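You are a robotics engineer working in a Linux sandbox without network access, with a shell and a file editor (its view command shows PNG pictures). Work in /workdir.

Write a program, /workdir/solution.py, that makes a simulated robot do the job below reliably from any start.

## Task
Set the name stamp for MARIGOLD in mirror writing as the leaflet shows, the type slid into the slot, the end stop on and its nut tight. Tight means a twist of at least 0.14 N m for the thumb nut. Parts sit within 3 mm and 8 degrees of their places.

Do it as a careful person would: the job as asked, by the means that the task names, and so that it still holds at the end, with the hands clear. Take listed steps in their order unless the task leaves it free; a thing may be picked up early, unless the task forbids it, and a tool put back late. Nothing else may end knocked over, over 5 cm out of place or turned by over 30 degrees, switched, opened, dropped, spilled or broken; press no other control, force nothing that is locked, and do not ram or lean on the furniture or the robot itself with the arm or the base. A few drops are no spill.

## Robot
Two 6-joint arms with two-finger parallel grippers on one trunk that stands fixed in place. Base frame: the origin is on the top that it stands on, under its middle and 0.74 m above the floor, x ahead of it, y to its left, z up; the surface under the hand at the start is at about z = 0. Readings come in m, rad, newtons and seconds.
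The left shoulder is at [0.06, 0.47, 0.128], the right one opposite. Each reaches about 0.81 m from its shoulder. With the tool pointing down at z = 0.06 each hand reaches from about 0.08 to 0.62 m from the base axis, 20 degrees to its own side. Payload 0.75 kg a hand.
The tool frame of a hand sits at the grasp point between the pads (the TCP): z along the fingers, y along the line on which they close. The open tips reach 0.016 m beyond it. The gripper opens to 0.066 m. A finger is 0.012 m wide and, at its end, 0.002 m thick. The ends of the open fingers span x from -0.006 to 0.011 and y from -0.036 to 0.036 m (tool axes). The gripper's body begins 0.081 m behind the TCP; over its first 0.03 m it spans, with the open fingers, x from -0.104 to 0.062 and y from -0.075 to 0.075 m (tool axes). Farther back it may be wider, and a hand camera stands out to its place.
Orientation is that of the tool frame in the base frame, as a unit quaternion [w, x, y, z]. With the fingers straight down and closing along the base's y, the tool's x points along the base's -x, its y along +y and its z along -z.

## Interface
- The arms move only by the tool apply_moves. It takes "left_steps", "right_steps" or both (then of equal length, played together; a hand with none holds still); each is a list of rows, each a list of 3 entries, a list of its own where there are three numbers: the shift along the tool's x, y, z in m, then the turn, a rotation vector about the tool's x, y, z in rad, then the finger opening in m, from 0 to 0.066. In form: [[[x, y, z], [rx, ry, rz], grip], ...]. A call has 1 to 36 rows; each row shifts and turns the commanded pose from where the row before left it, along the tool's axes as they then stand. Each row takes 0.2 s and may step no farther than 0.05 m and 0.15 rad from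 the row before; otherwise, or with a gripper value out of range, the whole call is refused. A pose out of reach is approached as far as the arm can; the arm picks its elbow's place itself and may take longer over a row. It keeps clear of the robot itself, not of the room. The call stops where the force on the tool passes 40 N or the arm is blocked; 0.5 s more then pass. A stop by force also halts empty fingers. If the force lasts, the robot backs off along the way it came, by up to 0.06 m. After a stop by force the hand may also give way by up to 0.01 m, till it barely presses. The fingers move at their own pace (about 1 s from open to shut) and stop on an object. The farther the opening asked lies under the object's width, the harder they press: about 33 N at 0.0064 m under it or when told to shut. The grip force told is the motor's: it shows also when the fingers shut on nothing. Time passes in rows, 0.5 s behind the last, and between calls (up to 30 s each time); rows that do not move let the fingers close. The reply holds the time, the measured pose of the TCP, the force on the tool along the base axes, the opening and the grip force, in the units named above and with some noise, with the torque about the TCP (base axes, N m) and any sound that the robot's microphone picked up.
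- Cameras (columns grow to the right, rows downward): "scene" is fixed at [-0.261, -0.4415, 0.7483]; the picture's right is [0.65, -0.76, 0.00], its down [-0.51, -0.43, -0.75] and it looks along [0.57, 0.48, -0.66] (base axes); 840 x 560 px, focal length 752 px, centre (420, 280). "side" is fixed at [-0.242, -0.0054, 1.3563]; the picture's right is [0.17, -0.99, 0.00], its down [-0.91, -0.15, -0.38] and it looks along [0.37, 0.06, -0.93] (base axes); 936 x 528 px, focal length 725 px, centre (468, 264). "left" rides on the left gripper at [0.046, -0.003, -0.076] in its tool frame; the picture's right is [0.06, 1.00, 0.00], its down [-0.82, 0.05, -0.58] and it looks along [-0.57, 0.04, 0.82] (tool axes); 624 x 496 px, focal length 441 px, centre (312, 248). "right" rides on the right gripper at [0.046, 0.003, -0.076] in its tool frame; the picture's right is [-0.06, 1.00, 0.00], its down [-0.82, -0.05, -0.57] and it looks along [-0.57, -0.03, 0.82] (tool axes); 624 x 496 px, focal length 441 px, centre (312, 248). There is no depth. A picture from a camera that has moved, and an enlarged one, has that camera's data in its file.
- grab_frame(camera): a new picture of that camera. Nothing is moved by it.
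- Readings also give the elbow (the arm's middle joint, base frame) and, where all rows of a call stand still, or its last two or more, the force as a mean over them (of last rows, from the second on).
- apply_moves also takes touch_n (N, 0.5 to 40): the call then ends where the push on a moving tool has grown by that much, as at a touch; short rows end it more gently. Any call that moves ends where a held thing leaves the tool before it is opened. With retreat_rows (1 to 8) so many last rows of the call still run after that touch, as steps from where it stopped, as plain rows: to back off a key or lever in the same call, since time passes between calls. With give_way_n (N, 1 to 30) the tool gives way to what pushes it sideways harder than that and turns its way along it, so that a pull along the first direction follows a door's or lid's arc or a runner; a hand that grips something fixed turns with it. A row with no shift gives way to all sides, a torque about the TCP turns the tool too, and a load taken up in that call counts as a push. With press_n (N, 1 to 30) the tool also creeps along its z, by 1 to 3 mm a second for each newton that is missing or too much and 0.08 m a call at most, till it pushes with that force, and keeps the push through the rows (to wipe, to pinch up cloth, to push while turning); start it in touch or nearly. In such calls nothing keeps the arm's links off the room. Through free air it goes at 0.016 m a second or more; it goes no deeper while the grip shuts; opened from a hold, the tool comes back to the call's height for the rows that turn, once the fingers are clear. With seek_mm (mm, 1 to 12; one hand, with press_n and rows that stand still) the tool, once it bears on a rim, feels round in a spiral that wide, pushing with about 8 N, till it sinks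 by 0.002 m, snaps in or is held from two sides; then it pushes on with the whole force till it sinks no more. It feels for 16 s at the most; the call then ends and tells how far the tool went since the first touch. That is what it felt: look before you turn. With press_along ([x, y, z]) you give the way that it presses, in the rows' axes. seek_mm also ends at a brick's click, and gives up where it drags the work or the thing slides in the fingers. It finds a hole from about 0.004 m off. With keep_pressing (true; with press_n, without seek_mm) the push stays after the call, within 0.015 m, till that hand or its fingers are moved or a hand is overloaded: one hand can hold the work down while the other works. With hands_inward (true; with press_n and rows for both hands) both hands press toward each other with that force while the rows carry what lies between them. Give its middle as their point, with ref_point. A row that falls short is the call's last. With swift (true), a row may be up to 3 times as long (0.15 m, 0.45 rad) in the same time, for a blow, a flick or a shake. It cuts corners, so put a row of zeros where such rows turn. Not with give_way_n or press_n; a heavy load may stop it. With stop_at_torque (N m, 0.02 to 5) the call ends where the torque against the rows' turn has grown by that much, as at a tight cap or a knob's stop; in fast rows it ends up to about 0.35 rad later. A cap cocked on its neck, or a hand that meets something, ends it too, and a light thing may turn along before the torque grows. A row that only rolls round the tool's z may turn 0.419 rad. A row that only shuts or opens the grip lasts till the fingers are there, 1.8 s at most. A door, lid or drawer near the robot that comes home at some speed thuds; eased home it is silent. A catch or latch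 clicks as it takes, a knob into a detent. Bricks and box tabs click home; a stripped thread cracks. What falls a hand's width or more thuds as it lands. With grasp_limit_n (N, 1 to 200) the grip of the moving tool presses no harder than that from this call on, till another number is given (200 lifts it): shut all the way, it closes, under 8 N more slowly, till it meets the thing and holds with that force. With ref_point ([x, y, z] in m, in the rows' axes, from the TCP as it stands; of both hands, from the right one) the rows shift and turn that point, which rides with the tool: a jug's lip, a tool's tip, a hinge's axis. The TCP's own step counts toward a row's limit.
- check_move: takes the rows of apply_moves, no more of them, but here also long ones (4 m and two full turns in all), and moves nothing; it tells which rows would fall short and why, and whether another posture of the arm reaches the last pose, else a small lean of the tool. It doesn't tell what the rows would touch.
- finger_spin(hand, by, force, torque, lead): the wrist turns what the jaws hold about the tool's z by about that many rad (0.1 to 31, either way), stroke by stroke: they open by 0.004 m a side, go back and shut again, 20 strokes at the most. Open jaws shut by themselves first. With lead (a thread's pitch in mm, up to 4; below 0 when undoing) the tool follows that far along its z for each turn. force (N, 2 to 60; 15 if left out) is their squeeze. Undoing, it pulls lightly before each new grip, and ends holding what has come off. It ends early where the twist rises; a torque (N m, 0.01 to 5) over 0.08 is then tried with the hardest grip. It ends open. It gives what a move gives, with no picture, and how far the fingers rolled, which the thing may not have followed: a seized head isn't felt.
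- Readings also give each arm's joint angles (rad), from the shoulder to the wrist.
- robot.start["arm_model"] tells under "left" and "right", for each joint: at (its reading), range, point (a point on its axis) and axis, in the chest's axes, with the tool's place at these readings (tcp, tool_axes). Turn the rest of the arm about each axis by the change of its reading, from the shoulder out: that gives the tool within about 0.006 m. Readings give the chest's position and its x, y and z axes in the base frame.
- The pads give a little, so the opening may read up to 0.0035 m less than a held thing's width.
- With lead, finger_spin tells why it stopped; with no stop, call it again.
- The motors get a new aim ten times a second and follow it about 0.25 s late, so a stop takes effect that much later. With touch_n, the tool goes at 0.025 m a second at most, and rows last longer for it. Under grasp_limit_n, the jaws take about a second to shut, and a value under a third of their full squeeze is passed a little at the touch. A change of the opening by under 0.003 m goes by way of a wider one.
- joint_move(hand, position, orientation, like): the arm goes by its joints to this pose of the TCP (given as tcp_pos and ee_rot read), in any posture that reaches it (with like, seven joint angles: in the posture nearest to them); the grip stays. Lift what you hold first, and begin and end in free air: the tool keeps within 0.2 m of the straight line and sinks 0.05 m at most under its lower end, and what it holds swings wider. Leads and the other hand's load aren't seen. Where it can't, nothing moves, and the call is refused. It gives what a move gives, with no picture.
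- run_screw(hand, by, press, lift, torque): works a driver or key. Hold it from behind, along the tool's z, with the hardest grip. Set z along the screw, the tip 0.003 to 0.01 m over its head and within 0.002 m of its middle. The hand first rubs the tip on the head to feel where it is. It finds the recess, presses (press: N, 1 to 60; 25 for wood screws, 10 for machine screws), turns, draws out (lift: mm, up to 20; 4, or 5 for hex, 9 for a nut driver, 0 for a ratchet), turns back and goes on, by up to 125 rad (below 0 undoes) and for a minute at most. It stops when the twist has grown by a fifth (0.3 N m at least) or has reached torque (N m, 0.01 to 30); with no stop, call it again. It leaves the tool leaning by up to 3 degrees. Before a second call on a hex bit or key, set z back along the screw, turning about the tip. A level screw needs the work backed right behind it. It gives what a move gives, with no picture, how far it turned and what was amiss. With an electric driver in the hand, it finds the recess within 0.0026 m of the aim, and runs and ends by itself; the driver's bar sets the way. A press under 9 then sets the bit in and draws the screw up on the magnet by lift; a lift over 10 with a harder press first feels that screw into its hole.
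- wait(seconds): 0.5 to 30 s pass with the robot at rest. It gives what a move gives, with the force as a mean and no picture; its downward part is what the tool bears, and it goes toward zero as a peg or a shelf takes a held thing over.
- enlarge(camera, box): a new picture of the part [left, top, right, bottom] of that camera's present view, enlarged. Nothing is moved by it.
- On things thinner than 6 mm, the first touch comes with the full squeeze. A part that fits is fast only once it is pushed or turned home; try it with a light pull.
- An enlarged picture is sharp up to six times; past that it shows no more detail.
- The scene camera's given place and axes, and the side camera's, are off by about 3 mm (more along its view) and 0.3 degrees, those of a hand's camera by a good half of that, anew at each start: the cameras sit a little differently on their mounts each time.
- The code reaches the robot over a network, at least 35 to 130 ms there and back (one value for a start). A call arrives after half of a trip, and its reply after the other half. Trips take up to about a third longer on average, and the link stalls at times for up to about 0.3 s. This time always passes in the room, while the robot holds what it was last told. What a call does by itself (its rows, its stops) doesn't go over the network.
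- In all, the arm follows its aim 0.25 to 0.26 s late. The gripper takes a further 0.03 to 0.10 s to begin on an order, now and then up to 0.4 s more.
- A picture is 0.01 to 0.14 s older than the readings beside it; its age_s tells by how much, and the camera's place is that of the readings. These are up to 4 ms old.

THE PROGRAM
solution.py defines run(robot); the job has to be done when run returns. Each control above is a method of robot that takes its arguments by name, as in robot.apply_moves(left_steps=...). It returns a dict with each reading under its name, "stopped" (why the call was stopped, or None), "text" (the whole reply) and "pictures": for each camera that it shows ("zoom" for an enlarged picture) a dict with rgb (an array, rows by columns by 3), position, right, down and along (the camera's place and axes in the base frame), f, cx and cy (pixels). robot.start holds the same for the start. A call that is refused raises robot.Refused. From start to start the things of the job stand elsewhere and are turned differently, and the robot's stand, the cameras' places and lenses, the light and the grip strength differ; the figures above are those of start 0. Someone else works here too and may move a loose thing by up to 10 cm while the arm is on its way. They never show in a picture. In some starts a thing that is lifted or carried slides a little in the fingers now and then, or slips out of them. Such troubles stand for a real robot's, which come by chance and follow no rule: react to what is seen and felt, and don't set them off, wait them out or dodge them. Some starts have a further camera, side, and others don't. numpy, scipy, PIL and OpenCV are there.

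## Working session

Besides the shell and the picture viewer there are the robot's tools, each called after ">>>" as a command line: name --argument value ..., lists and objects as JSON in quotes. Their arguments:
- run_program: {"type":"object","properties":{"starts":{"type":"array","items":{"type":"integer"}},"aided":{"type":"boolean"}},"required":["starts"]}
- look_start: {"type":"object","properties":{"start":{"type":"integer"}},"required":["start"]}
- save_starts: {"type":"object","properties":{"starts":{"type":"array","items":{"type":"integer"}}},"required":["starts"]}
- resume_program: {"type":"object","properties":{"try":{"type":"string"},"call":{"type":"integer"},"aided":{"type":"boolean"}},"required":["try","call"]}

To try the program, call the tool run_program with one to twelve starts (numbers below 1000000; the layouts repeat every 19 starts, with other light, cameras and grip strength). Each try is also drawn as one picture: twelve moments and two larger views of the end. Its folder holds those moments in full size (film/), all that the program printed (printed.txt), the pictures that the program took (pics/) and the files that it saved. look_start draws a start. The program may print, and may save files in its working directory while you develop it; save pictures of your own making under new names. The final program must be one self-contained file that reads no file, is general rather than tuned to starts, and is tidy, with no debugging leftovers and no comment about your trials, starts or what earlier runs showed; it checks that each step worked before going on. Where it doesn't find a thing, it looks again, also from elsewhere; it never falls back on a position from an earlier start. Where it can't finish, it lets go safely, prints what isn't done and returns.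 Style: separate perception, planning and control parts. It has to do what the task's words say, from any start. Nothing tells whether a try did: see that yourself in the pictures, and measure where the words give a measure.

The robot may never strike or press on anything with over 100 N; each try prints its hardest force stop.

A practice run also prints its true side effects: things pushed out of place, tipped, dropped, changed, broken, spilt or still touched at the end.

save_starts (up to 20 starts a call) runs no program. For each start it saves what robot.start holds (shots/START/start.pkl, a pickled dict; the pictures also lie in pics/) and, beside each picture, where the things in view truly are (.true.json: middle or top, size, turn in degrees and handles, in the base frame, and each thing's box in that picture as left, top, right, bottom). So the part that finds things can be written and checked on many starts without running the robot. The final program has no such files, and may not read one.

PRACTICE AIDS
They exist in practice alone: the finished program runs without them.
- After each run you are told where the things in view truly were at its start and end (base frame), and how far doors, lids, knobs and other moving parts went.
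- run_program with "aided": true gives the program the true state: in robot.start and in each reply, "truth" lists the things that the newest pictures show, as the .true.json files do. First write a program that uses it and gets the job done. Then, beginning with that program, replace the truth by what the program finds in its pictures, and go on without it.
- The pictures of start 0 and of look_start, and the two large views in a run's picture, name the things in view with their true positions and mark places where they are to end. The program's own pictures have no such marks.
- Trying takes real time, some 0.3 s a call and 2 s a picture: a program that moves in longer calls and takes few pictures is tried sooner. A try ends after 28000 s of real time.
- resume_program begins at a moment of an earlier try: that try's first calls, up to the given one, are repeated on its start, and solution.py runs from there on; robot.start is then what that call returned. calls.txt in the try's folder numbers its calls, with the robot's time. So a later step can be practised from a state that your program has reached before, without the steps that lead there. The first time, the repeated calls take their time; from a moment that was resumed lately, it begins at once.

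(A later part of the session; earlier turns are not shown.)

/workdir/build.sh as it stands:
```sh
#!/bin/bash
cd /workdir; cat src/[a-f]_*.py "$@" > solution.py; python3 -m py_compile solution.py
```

```bash
cd /workdir; ./build.sh; cmp solution.py tmp/final_1.py && echo same; wc solution.py; grep -n -i -E "truth|open\(|pickle|\.json|imwrite|\.save|start [0-9]|trial|debug|earlier run|TODO" solution.py; sed -n 1,420p solution.py
```

```text
same
  2032  12588 105049 solution.py
"""Set the name stamp for MARIGOLD: slide the type into the holder, put on the end stop, tighten the nut.

The file has five parts: geometry and the shapes of the things, perception, the arm model,
planning, and control with the job itself. Lengths are in millimetres and angles in radians;
a pose is a 4 x 4 matrix in the base frame.
"""
from collections import namedtuple
from contextlib import suppress
from copy import copy
from functools import cached_property, partial
from itertools import product

import cv2
import numpy as np
from scipy import ndimage
from scipy.spatial.transform import Rotation

# ======================================================================================
# Geometry and shapes
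# ======================================================================================

DEG = np.pi / 180


def pose(position=(0, 0, 0), turn=(0, 0, 0)):
    matrix = np.eye(4)
    matrix[:3, :3] = cv2.Rodrigues(np.array(turn, float))[0]
    matrix[:3, 3] = position
    return matrix


def about_x(angle):
    return pose(turn=(angle, 0, 0))


def about_y(angle):
    return pose(turn=(0, angle, 0))


def about_z(angle):
    return pose(turn=(0, 0, angle))


def upright(x, y, yaw, z=0.0):
    return pose((x, y, z), (0, 0, yaw))


def inverse(matrix):
    result = np.eye(4)
    result[:3, :3] = matrix[:3, :3].T
    result[:3, 3] = -matrix[:3, 3] @ matrix[:3, :3]
    return result


def transform(matrix, points):
    return np.asarray(points, float) @ matrix[:3, :3].T + matrix[:3, 3]


def difference(a, b):
    """The shift and the rotation vector, in base axes, that take pose b to pose a."""
    return np.r_[a[:3, 3] - b[:3, 3], Rotation.from_matrix(a[:3, :3] @ b[:3, :3].T).as_rotvec()]


def displaced(matrix, step):
    """The pose shifted by step[:3] and turned about its own origin by step[3:], in base axes."""
    result = pose(matrix[:3, 3] + step[:3], step[3:])
    result[:3, :3] = result[:3, :3] @ matrix[:3, :3]
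    return result


def raised(matrix, height):
    return pose((0, 0, height)) @ matrix


def heading(matrix):
    return np.arctan2(matrix[1, 0], matrix[0, 0])


def wrapped(angle, period=2 * np.pi):
    return (angle + period / 2) % period - period / 2


def distance(a, b):
    return np.linalg.norm(np.subtract(a, b), axis=-1)


def chain(points):
    return list(zip(points, points[1:]))


def loop(points):
    return chain(list(points) + [points[0]])


def rectangle(x0, x1, y0, y1, z):
    return loop([(x0, y0, z), (x1, y0, z), (x1, y1, z), (x0, y1, z)])


def ring(radius_x, radius_y, count=20):
    return [(radius_x * np.cos(a), radius_y * np.sin(a)) for a in np.arange(count) * 2 * np.pi / count]


def circle(x, z, radius, count=20):
    return loop([(x + a, b, z) for a, b in ring(radius, radius, count)])


class Shape:
    """A rigid thing: the boxes that it fills, the edges that a camera sees, and the turns in which it can lie."""

    def __init__(self, name, boxes, edges, spacing=1.0, symmetry=2 * np.pi, fallen=()):
        self.name, self.spacing, self.symmetry, self.rests = name, spacing, symmetry, [np.eye(4), *fallen]
        self.boxes = np.array([(np.minimum(a, b), np.maximum(a, b)) for a, b in boxes], float)
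        self.low, self.high = self.boxes[:, 0].min(0), self.boxes[:, 1].max(0)
        self.middle, self.size = (self.low + self.high) / 2, self.high - self.low
        self.corners = np.array([corner for box in self.boxes for corner in product(*box.T)])
        points, tangents = [], []
        for start, end in np.array(edges, float):
            length = distance(start, end)
            count = max(1, int(length / spacing))
            points.append(start + np.outer((np.arange(count) + 0.5) / count, end - start))
            tangents.append(np.tile((end - start) / length, (count, 1)))
        self.points, self.tangents = np.vstack(points), np.vstack(tangents)

    def grounded(self, turn):
        """Its pose when, turned so, it touches the table with its middle over the origin."""
        place = turn @ pose(-self.middle)
        return raised(place, -transform(place, self.corners)[:, 2].min())

    def hides(self, points, eye, margin=-0.3):
        """Which points lie behind the shape as seen from the eye (all in its own frame)."""
        rays = eye - points
        rays[np.abs(rays) < 1e-9] = 1e-9
        a = (self.boxes[:, None, 0] - margin - points) / rays
        b = (self.boxes[:, None, 1] + margin - points) / rays
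        near, far = np.minimum(a, b).max(2), np.maximum(a, b).min(2)
        return ((near < far) & (far > 0) & (near < 1)).any(0)

    def gap(self, points):
        """Signed distance of points (in its own frame) from the shape."""
        out = np.maximum(self.boxes[:, None, 0] - points, points - self.boxes[:, None, 1])
        return (np.linalg.norm(np.maximum(out, 0), axis=2) + np.minimum(out.max(2), 0)).min(0)


# A piece of type stands on its origin; x runs along the slot and y toward the top of its letter.
FOOT, FOOT_TOP, BODY, LETTER_FACE, LETTER_TOP, BLANK_TOP = 13.0, 5.2, 8.83, 24.1, 26.0, 21.0
# The mat hides so much of what stands on it.
MAT = 1.0
# Width of each piece and the outline of its mirrored letter.
LETTERS = {
    "A": (18.0, [[(-1, 7.3), (-7.1, -7.3), (-4.3, -7.3), (-2.5, -3.3), (2.5, -3.3), (4.3, -7.3), (7.1, -7.3), (1, 7.3)],
                 [(0, 2.7), (1.3, -0.7), (-1.3, -0.7)]]),
    "D": (17.0, [[(6.6, 7.3), (0.8, 7.3), (-1.8, 7), (-4, 5.8), (-5.6, 4), (-6.6, 1), (-6.6, -1), (-5.6, -4), (-4, -5.8),
                  (-1.8, -7), (0.8, -7.3), (6.6, -7.3)],
                 [(3.7, 4.6), (0.7, 4.6), (-1.9, 3.8), (-3.6, 1.3), (-3.6, -1.3), (-1.9, -3.8), (0.7, -4.6), (3.7, -4.6)]]),
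    "E": (15.2, [[(-5.2, 7.3), (-5.2, 4.6), (2, 4.6), (2, 1.3), (-5, 1.3), (-5, -1.3), (2, -1.3), (2, -4.6), (-5.6, -4.6),
                  (-5.6, -7.3), (5.7, -7.3), (5.7, 7.3)]]),
    "G": (17.3, [[(-6.3, 6), (-6.3, 3.1), (-2.9, 4.4), (0.6, 4.3), (3, 2.6), (3.9, -0.2), (3.5, -2.1), (1.9, -3.9),
                  (-1.4, -4.7), (-3.7, -4.3), (-3.7, -2.4), (-1.2, -2.4), (-1.2, 0.3), (-6.7, 0.3), (-6.7, -6.1), (-2.6, -7.3),
                  (1.3, -7.1), (3.6, -6.1), (5.5, -4.4), (6.8, -1.4), (6.8, 1), (5.6, 4), (3.8, 5.8), (1.5, 6.9), (-2, 7.2)]]),
    "I": (11.0, [[(-1.5, 7.3), (-1.5, -7.3), (1.5, -7.3), (1.5, 7.3)]]),
    "L": (14.3, [[(5.3, 7.3), (2, 7.3), (2, -4.6), (-5.3, -4.6), (-5.3, -7.3), (5.3, -7.3)]]),
    "M": (21.0, [[(8.6, 7.3), (5.4, 7.3), (0, 2), (-5.4, 7.3), (-8.6, 7.3), (-8.6, -7.3), (-5, -7.3), (-5, 2.3), (0, -2.4),
                  (5, 2.3), (5, -7.3), (8.6, -7.3)]]),
    "N": (18.6, [[(7.4, 7.3), (4.9, 7.3), (-4.4, -2.4), (-4.4, 7.3), (-7.4, 7.3), (-7.4, -7.3), (-4.9, -7.3), (4.4, 2.4),
                  (4.4, -7.3), (7.4, -7.3)]]),
    "O": (19.1, [ring(7.7, 7.4), ring(4.7, 4.6)]),
    "R": (15.8, [[(6.1, 7.3), (0.5, 7.2), (-2, 5.7), (-2.8, 4.4), (-2.9, 2.1), (-1.1, -0.5), (-6, -7.3), (-2.6, -7.3),
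                  (0.2, -3.2), (2.4, -1.4), (3.2, -1.4), (3.2, -7.3), (6.1, -7.3)],
                 [(0.7, 4.5), (3.2, 4.6), (3.2, 1.2), (1.2, 1.3), (0, 2.2), (0, 3.4)]]),
}

# The holder lies on its origin; x runs along the slot toward the open end.
SLOT_END, LIPS_START, SLOT_FLOOR, WALL_TOP, LIPS_TOP, STUD, STUD_TOP = -110.3, 46.4, 20.0, 25.2, 28.6, 103.1, 32.0
# The end stop lies on its origin; x runs from its block to its hole.
STOP_END, STOP_SIDE, STOP_HOLE, STOP_PLATE, STOP_BLOCK, STOP_TOP = 33.8, 12.9, 19.95, 3.6, -18.9, 17.7
NUT_RADIUS, NUT_TOP = 9.85, 12.6


def type_shape(name, width, top, outlines=(), symmetry=2 * np.pi):
    w = width / 2 - 0.15
    edges = rectangle(-w, w, -BODY, BODY, top) + rectangle(-w, w, -FOOT, FOOT, 0)
    for side in (1, -1):
        edges += rectangle(-w, w, side * BODY, side * FOOT, FOOT_TOP)
        for x in (w, -w):
            edges += [((x, side * BODY, FOOT_TOP), (x, side * BODY, top)), ((x, side * FOOT, 0), (x, side * FOOT, FOOT_TOP))]
    for outline in outlines:
        edges += loop([(1.03 * x, 1.03 * y, LETTER_TOP) for x, y in outline])
    boxes = [((-w, -FOOT, 0), (w, FOOT, FOOT_TOP)), ((-w, -BODY, 0), (w, BODY, top))]
    flank = np.pi / 2 + np.arctan2(FOOT - BODY, top - FOOT_TOP)
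    fallen = about_y(np.pi / 2), about_y(-np.pi / 2), about_x(flank), about_x(-flank), about_x(np.pi)
    shape = Shape(name, boxes, edges, symmetry=symmetry, fallen=fallen)
    shape.width = width
    return shape


def stop_shape():
    edges = rectangle(-STOP_END, STOP_BLOCK, -STOP_SIDE, STOP_SIDE, STOP_TOP) + circle(STOP_HOLE, STOP_PLATE, 3.5, 16)
    edges += [((x, -y, z), (x, y, z)) for x, y, z in ((-STOP_END, STOP_SIDE, 0), (STOP_BLOCK, STOP_SIDE, STOP_PLATE),
                                                    (STOP_END, 10, 0), (STOP_END, 10, STOP_PLATE))]
    for y in (STOP_SIDE, -STOP_SIDE):
        edges += chain([(STOP_END - 3, y, 0), (-STOP_END, y, 0), (-STOP_END, y, STOP_TOP)])
        edges += chain([(STOP_END - 3, y, STOP_PLATE), (STOP_BLOCK, y, STOP_PLATE), (STOP_BLOCK, y, STOP_TOP)])
    boxes = [((-STOP_END, -STOP_SIDE, 0), (x, STOP_SIDE, z)) for x, z in ((STOP_END, STOP_PLATE), (STOP_BLOCK, STOP_TOP))]
    back = np.pi - np.arctan2(STOP_TOP - STOP_PLATE, STOP_END - STOP_BLOCK)
    return Shape("end stop", boxes, edges, 1.5, fallen=(about_x(np.pi / 2), about_x(-np.pi / 2), about_y(-np.pi / 2), about_y(back)))


def nut_shape():
    boxes = [((-x, -y, 0), (x, y, NUT_TOP)) for x, y in ((9.4, 2.6), (8.4, 4.9), (6.9, 6.9), (4.9, 8.4), (2.6, 9.4))]
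    edges = circle(0, NUT_TOP, NUT_RADIUS, 48) + circle(0, 0, NUT_RADIUS - 0.3, 40)
    return Shape("thumb nut", boxes, edges, symmetry=DEG, fallen=(about_y(np.pi / 2), about_y(np.pi)))


def holder_shape():
    length, width, wood, steel_x, steel_y, trough, lip = 134.9, 39.9, 17.7, 118.0, 22.0, 13.5, 9.5
    edges = rectangle(-length, length, -width, width, wood) + rectangle(-length, length, -width, width, 0)
    edges += circle(STUD, STUD_TOP - 0.3, 2.05, 12)
    edges += [((x, -y, z), (x, y, z)) for x, y, z in ((steel_x, trough, SLOT_FLOOR), (-steel_x, steel_y, LIPS_TOP),
                                                    (SLOT_END, steel_y, LIPS_TOP), (SLOT_END, lip, SLOT_FLOOR))]
    boxes = [((-length, -width, 0), (length, width, wood)), ((-steel_x, -steel_y, 0), (steel_x, steel_y, SLOT_FLOOR)),
             ((-steel_x, -steel_y, 0), (SLOT_END, steel_y, LIPS_TOP)), ((-156.5, -11.5, 0), (156.5, 11.5, 3.3)),
             ((STUD - 2.2, -2.2, 0), (STUD + 2.2, 2.2, STUD_TOP - 0.3))]
    for s in (1, -1):
        edges += rectangle(LIPS_START, steel_x, s * steel_y, s * (trough + 1.5), WALL_TOP)
        edges += [((LIPS_START, s * trough, z), (steel_x, s * trough, z)) for z in (WALL_TOP - 1.5, SLOT_FLOOR)]
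        edges += chain([(x, s * y, LIPS_TOP) for x, y in ((-steel_x, steel_y), (LIPS_START, steel_y), (LIPS_START, lip + 3.4),
                                                        (LIPS_START - 4.9, lip), (SLOT_END, lip))])
        edges += chain([(s * length, 11.5, 3.3), (s * 156.5, 11.5, 3.3), (s * 156.5, -11.5, 3.3), (s * length, -11.5, 3.3)])
        edges += [((s * length, y, wood), (s * 119, y, wood)) for y in (22.45, -22.45)]
        boxes += [((-steel_x, s * trough, 0), (steel_x, s * steel_y, WALL_TOP - 1.5)),
                  ((-steel_x, s * (trough + 1.5), 0), (steel_x, s * steel_y, WALL_TOP)),
                  ((-steel_x, s * lip, WALL_TOP), (LIPS_START - 4.9, s * steel_y, LIPS_TOP)),
                  ((-steel_x, s * (lip + 3.4), WALL_TOP), (LIPS_START, s * steel_y, LIPS_TOP))]
    return Shape("holder", boxes, edges, 2.0)


TYPE = {letter: type_shape("letter " + letter, width, LETTER_FACE, outlines, np.pi if letter in "INO" else 2 * np.pi)
        for letter, (width, outlines) in LETTERS.items()}
BLANK, STOP, NUT, HOLDER = type_shape("blank", 12.0, BLANK_TOP, symmetry=np.pi), stop_shape(), nut_shape(), holder_shape()
# From the closed end on, as the leaflet shows it: the name runs backward between two blanks.
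ROW = [BLANK] + [TYPE[letter] for letter in reversed("MARIGOLD")] + [BLANK]


# ======================================================================================
# Perception
# ======================================================================================

Fit = namedtuple("Fit", "shape pose score seen information")
DIRECTIONS = 12


def belief(shifts, degrees, frame=np.eye(4)):
    """How firmly a pose is expected, from its spread along and about the axes of a frame."""
    axes = np.kron(np.eye(2), frame[:3, :3])
    return axes @ np.diag(1 / np.square(np.r_[shifts, np.multiply(degrees, DEG)])) @ axes.T


ON_TABLE = belief((10, 10, 0.3), (0.1, 0.1, 15))


class Picture:
    """One picture, the pose of its camera (x right, y down, z along) and what blocks its view."""

    def __init__(self, data, camera=None):
        self.rgb, self.focal = np.asarray(data["rgb"]), data["f"]
        self.centre = np.array([data["cx"], data["cy"]]) - 0.5
        self.size = np.array(self.rgb.shape[1::-1])
        self.camera = self.stated_camera(data) if camera is None else camera
        self.open = np.ones(self.rgb.shape[:2], np.uint8)
        self._edge_maps = {}

    @staticmethod
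    def stated_camera(data):
        axes = Rotation.from_matrix(np.array([data["right"], data["down"], data["along"]]).T)
        return pose(1000 * np.array(data["position"]), axes.as_rotvec())

    @property
    def eye(self):
        return self.camera[:3, 3]

    def project(self, points):
        local = (points - self.eye) @ self.camera[:3, :3]
        return local[..., :2] / np.maximum(local[..., 2:], 1) * self.focal + self.centre

    def ray(self, pixels):
        flat = (np.asarray(pixels) - self.centre) / self.focal
        rays = np.concatenate([flat, np.ones_like(flat[..., :1])], -1) @ self.camera[:3, :3].T
        return rays / np.linalg.norm(rays, axis=-1, keepdims=True)

    def on_plane(self, pixel, height):
        ray = self.ray(pixel)
        return self.eye + ray * (height - self.eye[2]) / min(ray[2], -0.05)

    def resolution(self, points):
        """Pixels per millimetre at the points."""
        return self.focal / np.maximum((points - self.eye) @ self.camera[:3, 2], 1)

    def paint(self, mask, corners, value, margin=0):
        """Fill the outline of a convex body into a mask."""
        pixels = np.clip(self.project(corners), -20000, 20000).round().astype(np.int32)
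        hull = cv2.convexHull(pixels)
        cv2.fillConvexPoly(mask, hull, value)
        if margin:
            cv2.polylines(mask, [hull], True, value, 2 * margin)

    def erase(self, mask, shape, place, margin):
        for corners in transform(place, shape.corners).reshape(-1, 8, 3):
            self.paint(mask, corners, 0, margin)

    def without(self, things):
        """A copy in which the edges that known things account for are blocked out."""
        rest = copy(self)
        edges = np.zeros_like(self.open)
        for thing in things:
            _, pixels, normals = visible_edges(self, thing.shape, thing.pose)
            half = normals[:, ::-1] * (1, -1) * 0.5 * thing.shape.spacing * self.resolution(thing.middle)
            cv2.polylines(edges, list(np.clip(np.stack([pixels - half, pixels + half], 1), -999, 9999).round().astype(np.int32)), False, 1, 3)
        rest.open, rest._edge_maps = self.open * (1 - edges), {}
        return rest

    def shows(self, pixels, border=3):
        inside = ((pixels >= border) & (pixels < self.size - 1 - border)).all(-1)
        index = np.clip(pixels, 0, self.size - 1).astype(int)
        return inside & (self.open[index[..., 1], index[..., 0]] > 0)

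    def rectify(self, image, grid):
        pixels = self.project(grid).astype(np.float32)
        return cv2.remap(image, pixels[..., 0], pixels[..., 1], cv2.INTER_LINEAR)

    @cached_property
    def tone(self):
        return cv2.GaussianBlur(np.log(self.rgb.astype(np.float32) + 25), (0, 0), 0.6)

    @cached_property
    def colour(self):
        """Redness, blueness and lightness of each pixel on a log scale, relative to the green mat."""
        red, green, blue = cv2.split(np.log(cv2.GaussianBlur(self.rgb.astype(np.float32), (0, 0), 0.8) + 6))
        planes = np.dstack([red - green, blue - green, green])
        greenish = (planes[..., 0] + planes[..., 1] < -0.25) & (planes[..., 0] < 0.05) & (self.open > 0)
        return planes - (np.median(planes[greenish][::7], axis=0) if greenish.any() else np.float32([-0.3, -0.3, 4.9]))

    @cached_property
    def mat(self):
        red, blue, light = cv2.split(self.colour)
        return ((np.hypot(red, 0.8 * blue) < 0.15) & (light > -1.3)).astype(np.uint8)

    @cached_property
    def brass(self):
        red, blue, _ = cv2.split(self.colour)
        return ((red - blue > 0.4) & (blue < 0.05) & (red > 0.1)).astype(np.uint8)

    def coloured_like(self, shape, region):
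        """The share of a region that has a shape's colour: the stop is blue, the nut black, a blank grey and a letter brass."""
        red, blue, light = self.colour[region > 0].T
        brass = self.brass[region > 0] > 0
        like = {STOP: blue > red + 0.05, NUT: (light < -0.5) & ~brass, BLANK: (light > -0.8) & ~brass}.get(shape, brass)
        return like.sum() / max(1, like.size)

    def silhouette(self, shape, place):
        outside = np.ones_like(self.open)
        self.erase(outside, shape, place, 0)
        return cv2.erode(1 - outside, disc(2)) * self.open

    def edge_maps(self, shrink):
        """For each of twelve directions, how much like an edge across it each pixel of the shrunk picture is."""
        if shrink not in self._edge_maps:
            small = cv2.resize(self.tone, None, fx=1 / shrink, fy=1 / shrink, interpolation=cv2.INTER_AREA)
            gx, gy = cv2.Sobel(small, cv2.CV_32F, 1, 0) / 8, cv2.Sobel(small, cv2.CV_32F, 0, 1) / 8
            xx, xy, yy = (gx * gx).sum(2), (gx * gy).sum(2), (gy * gy).sum(2)
            total = xx + yy + 1e-9
            strength = np.sqrt(total) / (np.sqrt(total) + 0.05)
            strength *= cv2.resize(self.open, small.shape[1::-1], interpolation=cv2.INTER_NEAREST)
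            maps = []
            for angle in np.arange(DIRECTIONS) * np.pi / DIRECTIONS:
                c, s = float(np.cos(angle)), float(np.sin(angle))
                share = np.square(np.square((c * c * xx + 2 * c * s * xy + s * s * yy) / total))
                maps.append(cv2.GaussianBlur(share * strength, (0, 0), 0.8))
            self._edge_maps[shrink] = np.array(maps)
        return self._edge_maps[shrink]


def visible_edges(picture, shape, place, others=(), stride=1):
    """Edge points of a placed shape that nothing hides: in space, in the picture, and their normals there."""
    local, tangents = shape.points[::stride], shape.tangents[::stride]
    free = ~shape.hides(local, transform(inverse(place), picture.eye))
    points = transform(place, local)
    if points[:, 2].min() < 3:
        points[:, 2] = np.maximum(points[:, 2], points[:, 2].min() + MAT)
    for other in others:
        back = inverse(other.pose)
        free &= ~other.shape.hides(transform(back, points), transform(back, picture.eye), other.margin)
    points = points[free]
    pixels = picture.project(points)
    along = picture.project(points + 0.1 * tangents[free] @ place[:3, :3].T) - pixels
    along /= np.linalg.norm(along, axis=1, keepdims=True) + 1e-12
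    return points, pixels, along[:, ::-1] * (1, -1)


def search(picture, shape, guesses, reach, grain, others=(), keep=3):
    """Slide each guessed pose over the picture by up to reach (mm) and return those that lie best on its edges."""
    scale = picture.resolution(transform(guesses[0], shape.middle))
    shrink = int(np.clip(round(scale * grain), 1, 4))
    span = int(np.ceil(reach * scale / shrink))
    maps = picture.edge_maps(shrink)
    found = []
    for guess in guesses:
        points, pixels, normals = visible_edges(picture, shape, guess, others, 1 + len(shape.points) // 250)
        cells = np.round((pixels + 0.5) / shrink - 0.5).astype(int)
        near = ((cells > -span) & (cells < np.array(maps.shape[:0:-1]) + span)).all(1)
        if near.sum() < 10:
            continue
        cells, normals = cells[near], normals[near]
        low, high = cells.min(0) - span, cells.max(0) + span + 1
        part = maps[:, max(low[1], 0):high[1], max(low[0], 0):high[0]]
        before = np.maximum(-low, 0)
        after = high - low - before - part.shape[:0:-1]
        part = np.pad(part, ((0, 0), (before[1], after[1]), (before[0], after[0])))
        windows = np.lib.stride_tricks.sliding_window_view(part, (2 * span + 1, 2 * span + 1), (1, 2))
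        bins = np.round(np.arctan2(normals[:, 1], normals[:, 0]) / np.pi * DIRECTIONS).astype(int) % DIRECTIONS
        cells -= low + span
```

View /workdir/runs/030_start136/film.png

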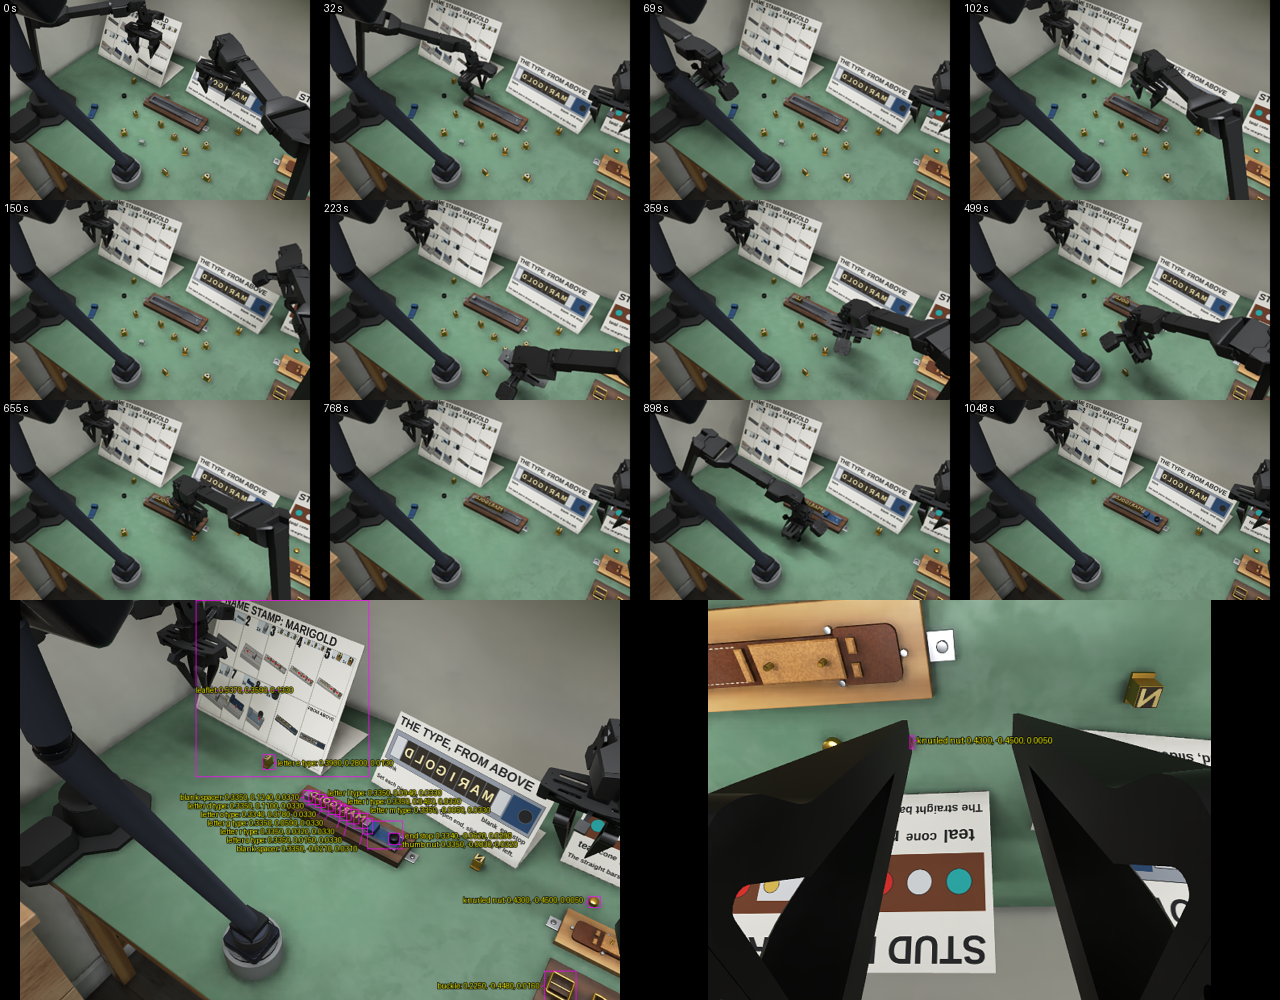

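```bash
cd /workdir; sed -n 420,900p solution.py
```

```text
        cells -= low + span
        votes = windows[bins, cells[:, 1], cells[:, 0]].sum(0) / len(points)
        row, column = np.unravel_index(votes.argmax(), votes.shape)
        middle = np.clip(pixels[near], 0, picture.size).mean(0)
        swing = np.cross(picture.ray(middle), picture.ray(middle + shrink * np.array([column - span, row - span])))
        found.append((votes.max(), pose(picture.eye, swing) @ pose(-picture.eye) @ guess, guess))
    found.sort(key=lambda entry: -entry[0])
    return [(start, guess) for _, start, guess in found[:keep]]


def edge_offsets(picture, pixels, normals, blur):
    """How far along its normal each point is from an edge in the picture, and how sure that is."""
    steps = np.arange(-np.ceil(2.5 * blur) - 2, np.ceil(2.5 * blur) + 2.5)
    profile = 0
    for side in (-1.5, 0, 1.5):
        probes = (pixels + side * normals[:, ::-1] * (1, -1))[:, None] + steps[:, None] * normals[:, None]
        probes = probes.astype(np.float32)
        profile = profile + cv2.remap(picture.tone, probes[..., 0], probes[..., 1], cv2.INTER_LINEAR,
                                      borderMode=cv2.BORDER_REPLICATE)
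    slope = np.linalg.norm(profile[:, 2:] - profile[:, :-2], axis=2) / 3
    left, middle, right = slope[:, :-2], slope[:, 1:-1], slope[:, 2:]
    peak = (middle > left) & (middle >= right)
    offsets = steps[2:-2] + np.where(peak, 0.5 * (left - right) / np.where(peak, left - 2 * middle + right, 1), 0)
    weights = peak * middle ** 2 / (middle ** 2 + 0.08 ** 2) * np.exp(-0.5 * (offsets / blur) ** 2)
    total = weights.sum(1)
    return (weights * offsets).sum(1) / (total + 1e-9), np.minimum(total, 1)


def refine(picture, shape, start, expected, prior, others=(), blurs=(4, 3, 2.5, 2, 1.5, 1.5, 1.2, 1.2, 1.2)):
    """Pull a pose onto the picture's edges, while the prior holds it near the expected pose."""
    place = start
    for blur in blurs:
        points, pixels, normals = visible_edges(picture, shape, place, others)
        shown = picture.shows(pixels)
        if shown.sum() < 12:
            return Fit(shape, place, 0.0, 0.0, np.zeros((6, 6)))
        points, pixels, normals = points[shown], pixels[shown], normals[shown]
        offsets, weights = edge_offsets(picture, pixels, normals, blur)
        inward = -(normals * (pixels - picture.centre)).sum(1) / picture.focal
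        pull = np.c_[normals, inward] @ picture.camera[:3, :3].T * picture.resolution(points)[:, None]
        jacobian = np.c_[pull, np.cross(points - place[:3, 3], pull)]
        weighted = jacobian.T * weights / 4
        information = weighted @ jacobian
        step = np.linalg.solve(information + prior, 1.4 * weighted @ offsets + prior @ difference(expected, place))
        place = displaced(place, step)
    return Fit(shape, place, weights.mean(), shown.mean(), information)


def locate(picture, shape, guesses, reach, prior, others=(), grain=0.7, keep=3):
    """The best fit of a shape within reach of the guessed poses."""
    starts = [(guesses[0], guesses[0])] + search(picture, shape, guesses, reach, grain, others, keep)
    return best_fit(refine(picture, shape, start, guess, prior, others) for start, guess in starts)


def best_fit(fits):
    return max(fits, key=lambda fit: fit.score * fit.seen ** 0.3)


def find_held(picture, shape, tool, seat, lifted, others):
    """Fit a held thing. Before it is lifted its height is known; after that it stays, unless it has clearly sunk or swung."""
    before, level = tool @ seat, about_z(heading(tool @ about_z(np.pi / 2)) - np.pi / 2)

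    def fitted(shift, spread):
        return refine(picture, shape, pose(level[:3, :3] @ shift) @ before, before, belief(spread, (1.5, 0.25, 1.5), level), others)

    if lifted:
        options = [(fitted((0, 0, 0), (0.2, 1, 0.2)), 0)] + [(fitted((0, 0, -z), (0.2, 1, 3)), 0.05) for z in (0, 2, 4, 6, 8)]
    else:
        options = [(fitted((x, 0, 0), (1.5, 1, 0.5)), 0) for x in (-2, 0, 2)]
    pivot = tool @ pose((3, 0, 10))
    for limit, step in ((12, 3), (120, 6)):
        guesses = [pivot @ about_y(pitch * DEG) @ inverse(pivot) @ before for pitch in sorted(range(-limit, limit + 1, step), key=abs)]
        fit = locate(picture, shape, guesses, 7, belief((3, 1.5, 3), (1.5, 3, 1.5), tool), others, 0.4, keep=4)
        options.append((fit, 0.1 + min(0.18, 0.009 * distance(difference(fit.pose, before)[3:], 0) / DEG)))
    return max(options, key=lambda option: (option[0].score - option[1]) * min(1, 3 * option[0].seen) ** 0.3)[0]


def turned(place, angles):
    return [displaced(place, np.array([0, 0, 0, 0, 0, angle])) for angle in angles]


def plane_grid(low, high, step, height):
    x, y = np.meshgrid(np.arange(low[0], high[0], step), np.arange(low[1], high[1], step), indexing="ij")
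    return np.dstack([x, y, np.full_like(x, height, float)])


class LetterReader:
    """Tells the letters and their turn by correlating the picture, seen from straight above, with their faces."""

    HALF, STEP = 13, 6 * DEG

    def __init__(self):
        self.entries, faces, masks = [], [], []
        side = 2 * self.HALF + 1
        for letter, (width, outlines) in LETTERS.items():
            for yaw in np.arange(0, TYPE[letter].symmetry - 1e-6, self.STEP):
                spin = about_z(yaw)[:2, :2]
                frame = [(x * (width / 2 - 0.7), y * (BODY - 0.3)) for x, y in ((1, 1), (1, -1), (-1, -1), (-1, 1))]
                layers = []
                for polygons in (outlines, [frame]):
                    fine = np.zeros((4 * side, 4 * side), np.uint8)
                    cv2.fillPoly(fine, [np.int32(((np.array(p) @ spin.T)[:, ::-1] * 4 + 2 * side - 0.5) * 16 + 0.5)
                                        for p in polygons], 255, shift=4)
                    layers.append(cv2.resize(fine, (side, side), interpolation=cv2.INTER_AREA).astype(np.float32))
                mask = (layers[1] > 127).ravel()
                face = cv2.GaussianBlur(layers[0], (0, 0), 0.6).ravel()
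                face = (face - face[mask].mean()) * mask
                self.entries.append((letter, yaw))
                faces.append(face / np.linalg.norm(face))
                masks.append(mask)
        self.faces, self.masks = np.float32(faces).T, np.float32(masks).T

    def read(self, picture, region):
        """Likely letters in a region of the picture, as (likeness, shape, pose), the best first."""
        rows, columns = np.nonzero(region)
        spots = np.array([picture.on_plane(pixel, LETTER_TOP)
                          for pixel in cv2.convexHull(np.c_[columns, rows].astype(np.int32))[:, 0]])
        low, high = spots.min(0)[:2] - self.HALF, spots.max(0)[:2] + self.HALF + 1
        if (high - low).max() > 250:
            return []
        grid = plane_grid(low, high, 1.0, LETTER_TOP)
        light = picture.rgb[..., :2].mean(2, dtype=np.float32)
        light = cv2.GaussianBlur(light, (0, 0), max(0.3, 0.35 * picture.resolution(spots[0])))
        inner = np.s_[self.HALF:-self.HALF, self.HALF:-self.HALF]
        inside = picture.rectify(region, grid)[inner] > 0
        if not inside.any():
            return []
        patches = np.lib.stride_tricks.sliding_window_view(picture.rectify(light, grid), (2 * self.HALF + 1,) * 2)
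        patches = patches[inside].reshape(inside.sum(), -1)
        count = self.masks.sum(0)
        spread = np.square(patches) @ self.masks - np.square(patches @ self.masks) / count
        likeness = patches @ self.faces / np.sqrt(np.maximum(spread, 0) + 60 * count)
        spots, best, values = grid[inner][inside], likeness.argmax(1), likeness.max(1)
        found = []
        while values.max() > 0.7:
            index = values.argmax()
            letter, yaw = self.entries[best[index]]
            found.append((values[index], TYPE[letter], upright(*spots[index, :2], yaw)))
            values[distance(spots, spots[index]) < 3] = 0
        return found


def read_closely(picture, fit, others):
    """The letter, and its turn, that fits best where a standing piece has been fitted in a close picture."""
    rivals = [(shape, fit.pose @ about_z(turn)) for shape in TYPE.values() for turn in np.arange(0, 6, np.pi) if turn < shape.symmetry]
    best = best_fit(refine(picture, shape, start, start, ON_TABLE, others, (2, 1.5, 1.2, 1.2)) for shape, start in rivals)
    return best if best.score > fit.score + 0.015 else fit


def blobs(mask, smallest):
    count, labels, stats, centres = cv2.connectedComponentsWithStats(mask)
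    return [((labels == k).astype(np.uint8), centres[k]) for k in range(1, count) if stats[k, cv2.CC_STAT_AREA] >= smallest]


def disc(radius):
    return cv2.getStructuringElement(cv2.MORPH_ELLIPSE, (2 * max(1, int(radius)) + 1,) * 2)


def overlap(fit, others):
    """How deep a fitted thing would stand inside others."""
    points = transform(fit.pose, fit.shape.points)
    return max(-other.gap(points).min() for other in others)


def find_things(picture, reader, known, on_floor):
    """Fits of the loose things that stand in a picture, and the places of blobs that fit no standing thing."""
    rest = (1 - picture.mat) * picture.open
    for thing in known:
        picture.erase(rest, thing.shape, thing.pose, 3)
    coarse = np.stack(np.meshgrid(np.arange(2, picture.size[0], 4), np.arange(2, picture.size[1], 4)), -1)
    rays = picture.ray(coarse)
    spots = picture.eye + rays * (LETTER_TOP - picture.eye[2]) / np.minimum(rays[..., 2:], -0.05)
    usable = on_floor(spots) & (picture.resolution(spots) * np.sqrt(np.maximum(-rays[..., 2], 0)) > 0.85)
    rest *= cv2.resize(usable.astype(np.uint8), tuple(picture.size), interpolation=cv2.INTER_NEAREST)
    fits = []
    for region, centre in blobs(cv2.morphologyEx(rest, cv2.MORPH_CLOSE, disc(2)), 120):
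        if (region & picture.brass).sum() < 25:
            continue
        for likeness, shape, guess in reader.read(picture, region)[:12]:
            if all(distance(guess[:2, 3], fit.pose[:2, 3]) > 13 for fit in fits):
                fit = refine(picture, shape, guess, guess, ON_TABLE, known, (2, 1.5, 1.5, 1.2, 1.2, 1.2))
                face = picture.project(transform(fit.pose, shape.points[shape.points[:, 2] > LETTER_FACE]))
                if fit.score > 0.7 and fit.score + likeness > 1.58 and fit.seen > 0.7 and picture.shows(face).all():
                    fits.append(fit)
    for fit in fits:
        picture.erase(rest, fit.shape, fit.pose, 2 + int(picture.resolution(fit.pose[:3, 3])))
    strays = []
    for region, centre in blobs(cv2.morphologyEx(rest, cv2.MORPH_OPEN, disc(1)), 80):
        spot = picture.on_plane(centre, 10)
        area = region.sum() / picture.resolution(spot) ** 2
        if not 70 < area < 4000:
            continue
        shapes = [shape for shape, sized in ((STOP, area > 500), (BLANK, area < 1300), (NUT, area < 1300))
                  if sized and picture.coloured_like(shape, region) > 0.6]
        tried = [locate(picture, shape, turned(upright(*spot[:2], 0), np.arange(0, shape.symmetry - 1e-6, 9 * DEG)),
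                        12 if shape is STOP else 9, ON_TABLE, known) for shape in shapes]
        best = max(tried, key=lambda fit: fit.score, default=None)
        if best and best.score > 0.72 and best.seen > 0.75 and overlap(best, known) < 3:
            fits.append(best)
        elif area > 200:
            strays.append(spot)
    return fits, strays


def rested(shape, place, eye, supports):
    """The pose moved along the line of sight to where the shape first meets the table or one of the supports."""
    middle, outline = transform(place, shape.middle), transform(place, shape.points[::3])
    sight = (middle - eye) / (eye[2] - middle[2])
    lowest = transform(place, shape.corners)[:, 2].min()
    for depth in np.arange(lowest - 50, lowest, 1.0):
        if min(thing.gap(outline + depth * sight).min() for thing in supports) < -1.5:
            return pose((depth - 2) * sight) @ place
    return pose(lowest * sight) @ place


def hole_shows(picture, place):
    """Evidence for (above 0) or against a hole in the underside of a nut with this pose; the nut's top is closed."""
    eye = transform(inverse(place), picture.eye)
    if eye[2] > -0.3 * np.linalg.norm(eye):
        return 0.0
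    rings = transform(place, [[(x, y, 0) for x, y in ring(radius, radius)] for radius in (1.5, 5.5)])
    hole, face = np.median(picture.rectify(picture.colour, rings)[..., 2], axis=1)
    return face - hole - 0.15


def agreement(pictures, shape, place, supports, lean):
    """Fit a resting shape near a pose in several pictures: how well it does in them all, and the pose they agree on."""
    prior = belief((3, 3, 1), (lean, lean, 3))
    fits = [locate(picture, shape, [place], 5, prior, supports, 0.5, keep=1) for picture in pictures]
    fits = [fit for fit in fits if fit.seen > 0.5]
    if len(fits) < 2:
        return 0.0, place
    steps = np.array([difference(fit.pose, place) for fit in fits])
    place = displaced(place, steps.mean(0))
    spread = steps.std(0)
    merit = np.mean([fit.score for fit in fits]) - 0.03 * max(0, np.linalg.norm(spread[:3]) - 2) - 0.01 * np.linalg.norm(spread[3:]) / DEG
    merit -= max(0, 0.6 - np.mean([picture.coloured_like(shape, picture.silhouette(shape, place)) for picture in pictures]))
    if shape is NUT:
        place = max(place, place @ pose((0, 0, NUT_TOP), (np.pi, 0, 0)), key=lambda way: sum(hole_shows(view, way) for view in pictures))
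    return merit, rested(shape, place, transform(place, shape.middle) + (0, 0, 300), supports)


def find_fallen(pictures, shape, spot, reach, known, supports, leaning):
    """Poses near a spot in which a shape lies flat, or else leans, in all the pictures; as (merit, pose), the best first."""
    if leaning:
        turns = [pose(turn=turn) for turn in Rotation.random(5000, random_state=1).as_rotvec()]
    else:
        turns = [about_z(yaw) @ rest for rest in shape.rests for yaw in np.arange(0, 360, 10) * DEG]
    guesses = [pose(spot) @ turn @ pose(-shape.middle) for turn in turns]
    lean, found = 5 if leaning else 0.4, []
    for picture in pictures:
        for start, guess in search(picture.without(known), shape, guesses, reach, 0.9, keep=10 if leaning else 6):
            place = rested(shape, displaced(guess, np.r_[difference(start, guess)[:3], 0, 0, 0]), picture.eye, supports)
            place = locate(picture, shape, [place], 3, belief((3, 3, 1), (2 * lean, 2 * lean, 8)), supports, keep=1).pose
            if all(distance(place[:3, 3], other[:3, 3]) > 3 or distance(difference(place, other)[3:], 0) > 8 * DEG for _, other in found):
                found.append(agreement(pictures, shape, place, supports, lean))
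    best = sorted(found, key=lambda entry: -entry[0])[:6]
    return sorted((agreement(pictures, shape, place, supports, lean) for _, place in best), key=lambda entry: -entry[0])


def find_holder(pictures):
    """The rough pose of the holder: a wooden frame with mat all round it."""
    step, low, high = 4.0, (60, -420), (620, 420)
    grid = plane_grid(low, high, step, 14)
    wood, mat = 0, 0
    for picture in pictures:
        red, blue, _ = cv2.split(picture.colour)
        wood = wood + picture.rectify(np.float32((red > 0.45) & (np.abs(blue) < 0.45) & (picture.open > 0)), grid)
        mat = mat + picture.rectify(np.float32(picture.mat * picture.open), grid)
    offsets = plane_grid((-45 * step, -45 * step), (45.5 * step, 45.5 * step), step, 0)
    found = []
    for yaw in np.arange(-130, -49, 4) * DEG:
        x, y, _ = np.abs(transform(about_z(-yaw), offsets)).transpose(2, 0, 1)
        inside = (x < HOLDER.boxes[0, 1, 0]) & (y < HOLDER.high[1])
        frame = inside & ((x > 118) | (y > 22))
        around = (x < 160) & (y < 62) & ~inside
        score = (cv2.filter2D(wood, -1, np.float32(frame - 0.5 * around)) + cv2.filter2D(mat, -1, np.float32(0.3 * around - inside)))
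        score[(np.abs(grid[..., 1]) > 260) | (grid[..., 0] < 160) | (grid[..., 0] > 480)] = -np.inf
        index = np.unravel_index(score.argmax(), score.shape)
        found.append((score.max(), upright(*grid[index][:2], yaw)))
    return max(found, key=lambda entry: entry[0])[1]


class Thing:
    """A thing whose place is known."""

    def __init__(self, shape, place, margin=0.0):
        self.shape, self.pose, self.margin = shape, place, margin

    @property
    def middle(self):
        return transform(self.pose, self.shape.middle)

    @property
    def standing(self):
        """Whether it stands upright on the mat."""
        return self.pose[2, 2] > 0.97 and self.pose[2, 3] < 6

    def gap(self, points):
        return self.shape.gap(transform(inverse(self.pose), points))


class Scene:
    """What the pictures have told so far: the holder, the parts in it, the loose things and the free floor."""

    CELL, LOW, HIGH = 5.0, (-80, -480), (640, 540)
    NEAREST_LEAFLET, LEAFLET_LEAN = 380.0, 0.32
    TRUNK, STANDS = 30.0, ((0, 0, 50), (60, 470, 105), (60, -470, 105))

    def __init__(self):
        self.reader = LetterReader()
        self.holder, self.set, self.loose, self.strays = None, [], [], []
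        self.floor = plane_grid(self.LOW, self.HIGH, self.CELL, 0)
        self.seen_free = np.zeros(self.floor.shape[:2], bool)
        self.seen_close = np.zeros(self.floor.shape[:2], bool)
        self.backdrop = np.full(self.floor.shape[1], self.NEAREST_LEAFLET)

    @property
    def fixed(self):
        return [self.holder] + self.set

    def move_holder(self, place):
        """Take a better estimate of the holder's pose; what is set in it goes along."""
        for thing in self.set:
            thing.pose = place @ inverse(self.holder.pose) @ thing.pose
        self.holder.pose = place

    def all_of(self, shape):
        return [thing for thing in self.loose if thing.shape is shape]

    def lacks(self, shape):
        """Whether fewer things of a shape are known than the job needs."""
        return sum(thing.shape is shape for thing in self.set + self.loose) < (ROW + [STOP, NUT]).count(shape)

    def backdrop_at(self, y):
        return np.interp(y, self.floor[0, :, 1], self.backdrop)

    def on_floor(self, points, margin=0.0):
        """Whether loose parts may lie at these points."""
        x, y = points[..., 0], points[..., 1]
        free = (x > self.LOW[0] + margin) & (x < np.maximum(self.backdrop_at(y), 480) + 45 - margin) & (np.abs(y - 30) < 480)
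        for stand_x, stand_y, radius in self.STANDS:
            free &= np.hypot(x - stand_x, y - stand_y) > radius + margin
        return free

    def in_work_area(self, points):
        x, y = points[..., 0], points[..., 1]
        near = (x > 0) & (x < np.clip(self.backdrop_at(y), 450, 505)) & (np.abs(y - self.holder.pose[1, 3]) < 400)
        return near & self.on_floor(points, 10)

    def mark(self, spot, radius, seen):
        self.seen_close[distance(self.floor[..., :2], spot[:2]) < radius] = seen

    def least_seen(self, sign, least):
        """The middle of the widest patch on one side that no close picture has shown, unless it is under the least share."""
        unseen = self.in_work_area(self.floor) & ~self.seen_close
        share = ndimage.uniform_filter(unseen.astype(float), 25) * (unseen & (sign * self.floor[..., 1] >= 0))
        return self.floor.reshape(-1, 3)[share.argmax()] if share.max() > least else None

    def suspects(self, spot, radius):
        """Places, with how far round them, where something may lie that isn't known; the nearest to a spot first."""
        places = [(stray, 22) for stray in self.strays if self.in_work_area(stray)]
        places += [(transform(self.holder.pose, (along, 0, 30)), 48) for along in (-110, -55, 0, 55, 110)]
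        places = [place for place in places if distance(place[0][:2], spot[:2]) < radius + place[1]]
        return sorted(places, key=lambda place: distance(place[0][:2], spot[:2]) + 4 * place[1])

    def note_floor(self, picture):
        """Mark where a picture shows bare mat; the leaflets stand where the bare mat ends."""
        self.seen_free |= picture.rectify(picture.mat * picture.open * 255, self.floor) > 200
        free = ndimage.binary_opening(self.seen_free, np.ones((2, 2))) | (self.floor[..., 0] < self.NEAREST_LEAFLET)
        blocked = ndimage.binary_opening(np.pad(~free, ((0, 12), (0, 0)), constant_values=True), np.ones((11, 1)))
        self.backdrop = ndimage.median_filter(self.LOW[0] + self.CELL * blocked.argmax(0), 15)

    def note_things(self, picture):
        """Bring the loose things up to date with a picture."""
        fits, strays = find_things(picture, self.reader, self.fixed, self.on_floor)
        self.loose = [thing for thing in self.loose if not self.is_gone(picture, thing)]
        self.strays = [spot for spot in self.strays if not self.shows_bare(picture, spot)]
        for fit in sorted(fits, key=lambda entry: entry.score):
            found = Thing(fit.shape, fit.pose)
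            if all(thing.standing or distance(thing.middle, found.middle) > 14 for thing in self.loose):
                self.loose = [thing for thing in self.loose if distance(thing.middle, found.middle) > 14] + [found]
        for spot in strays:
            self.strays = [other for other in self.strays if distance(other, spot) > 20] + [spot]
        self.strays = [spot for spot in self.strays if all(thing.gap(spot[None])[0] > 12 for thing in self.loose)]
        self.seen_close |= self.well_shown(picture, self.floor + (0, 0, 13))

    def note_fallen(self, pictures, shape, spot, reach, leaning):
        """Look in pictures of one spot for a shape that may lie any way up; true where it is there."""
        letters = [thing for thing in self.loose if thing.shape in TYPE.values() and thing.shape is not shape]
        for merit, place in find_fallen(pictures, shape, spot, reach, self.fixed + letters, self.fixed, leaning):
            found = Thing(shape, place)
            rivals = [thing for thing in self.loose if distance(thing.middle, found.middle) < 10
                      or max(overlap(found, [thing]), overlap(thing, [found])) > 2.5]
            if merit < (0.63 if shape in (STOP, NUT) else 0.72) or overlap(found, self.fixed) > 3:
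                continue
            if all(thing.shape is shape or agreement(pictures, thing.shape, thing.pose, self.fixed, 0.4)[0] < merit for thing in rivals):
                self.loose = [thing for thing in self.loose if thing not in rivals] + [found]
                return True
        return False

    def is_gone(self, picture, thing):
        if self.shows_bare(picture, thing.middle):
            return True
        if not thing.standing or not self.well_shown(picture, thing.middle[None, None])[0, 0]:
            return False
        others = [other for other in self.fixed + self.loose if other is not thing]
        return locate(picture, thing.shape, [thing.pose], 6, ON_TABLE, others).score < 0.55

    @staticmethod
    def well_shown(picture, points):
        """Whether a part at each of the points would be wholly in the picture and large enough to tell."""
        room = cv2.distanceTransform(np.pad(picture.open, 1), cv2.DIST_L2, 3)[1:-1, 1:-1]
        scale = picture.resolution(points)
        steep = (picture.eye[2] - points[..., 2]) / distance(points, picture.eye)
        ahead = (points - picture.eye) @ picture.camera[:3, 2] > 30
        return ahead & (picture.rectify(room, points) > 22 * scale) & (scale * np.sqrt(np.maximum(steep, 0)) > 1.1) & (steep > 0.6)

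    @staticmethod
    def shows_bare(picture, point):
        pixels = picture.project(point + np.array(list(product((-5, 0, 5), (-5, 0, 5), (0,)))))
        if not picture.shows(pixels).all():
            return False
        return picture.mat[pixels[:, 1].astype(int), pixels[:, 0].astype(int)].all()


# ======================================================================================
# The arm model and its calibration
# ======================================================================================

SIDES = ("left", "right")
UPPER_ARM, FOREARM, HAND = (59.55, 0.0, 300.0), 300.0, 199.7
FINGERTIP = np.array([3.0, 0.0, 15.5])
POINTING_DOWN = np.diag([-1.0, 1.0, -1.0, 1.0])


class Linkage:
    """The kinematics of one arm, in the angles that its joints read."""

    def __init__(self, side):
        self.shoulder = np.array([60.0, 470.0 if side == "left" else -470.0, 128.0])
        self.signs = np.array([-1, 1, 1, -1, 1, -1]) if side == "left" else np.ones(6)

    def frames(self, angles):
        """The tool's pose, and a point on and the direction of each joint's axis."""
        a = angles * self.signs
        base = pose(self.shoulder, (0, 0, a[0]))
        elbow = base @ about_y(a[1]) @ pose(UPPER_ARM, (0, a[2], 0))
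        wrist = elbow @ pose((0, 0, FOREARM), (0, 0, a[3]))
        tool = wrist @ about_y(a[4]) @ pose((0, 0, HAND), (0, 0, a[5]))
        points = np.array([frame[:3, 3] for frame in (base, base, elbow, wrist, wrist, wrist)])
        axes = np.array([base[:3, 2], base[:3, 1], base[:3, 1], elbow[:3, 2], wrist[:3, 1], tool[:3, 2]])
        return tool, points, axes * self.signs[:, None]

    def tool(self, angles):
        return self.frames(angles)[0]

    def jacobian(self, angles, point):
        """How a point that rides with the tool shifts, and how the tool turns, with each joint."""
        _, points, axes = self.frames(angles)
        return np.vstack([np.cross(axes, point - points).T, axes.T])

    def weight(self, angles):
        """About how hard gravity twists each joint (N m)."""
        tool, points, axes = self.frames(angles)
        masses = ((8, (points[1] + points[2]) / 2, 1), (7, (points[2] + points[3]) / 2, 3), (9, points[3] + 80 * tool[:3, 2], 5))
        return sum((np.arange(6) <= last) * (axes * np.cross(centre - points, (0, 0, -newtons))).sum(1)
                   for newtons, centre, last in masses) / 1000

    def solve(self, tool):
        """The joint angles for a pose, elbow up; beyond its reach the arm is stretched toward it."""
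        reach = tool[:3, 3] - HAND * tool[:3, 2] - self.shoulder
        upper, slant = np.hypot(UPPER_ARM[0], UPPER_ARM[2]), np.arctan2(UPPER_ARM[0], UPPER_ARM[2])
        bend = np.arccos(np.clip((reach @ reach - upper ** 2 - FOREARM ** 2) / (2 * upper * FOREARM), -1, 1))
        base = np.arctan2(reach[1], reach[0])
        shoulder = (np.arctan2(np.hypot(reach[0], reach[1]), reach[2]) - slant
                    - np.arctan2(FOREARM * np.sin(bend), upper + FOREARM * np.cos(bend)))
        rest = about_y(-shoulder - bend - slant) @ about_z(-base) @ tool
        wrist = np.arctan2(rest[1, 2], rest[0, 2]), np.arccos(np.clip(rest[2, 2], -1, 1)), np.arctan2(rest[2, 1], -rest[2, 0])
        return np.array([base, shoulder, bend + slant, *wrist]) * self.signs
```

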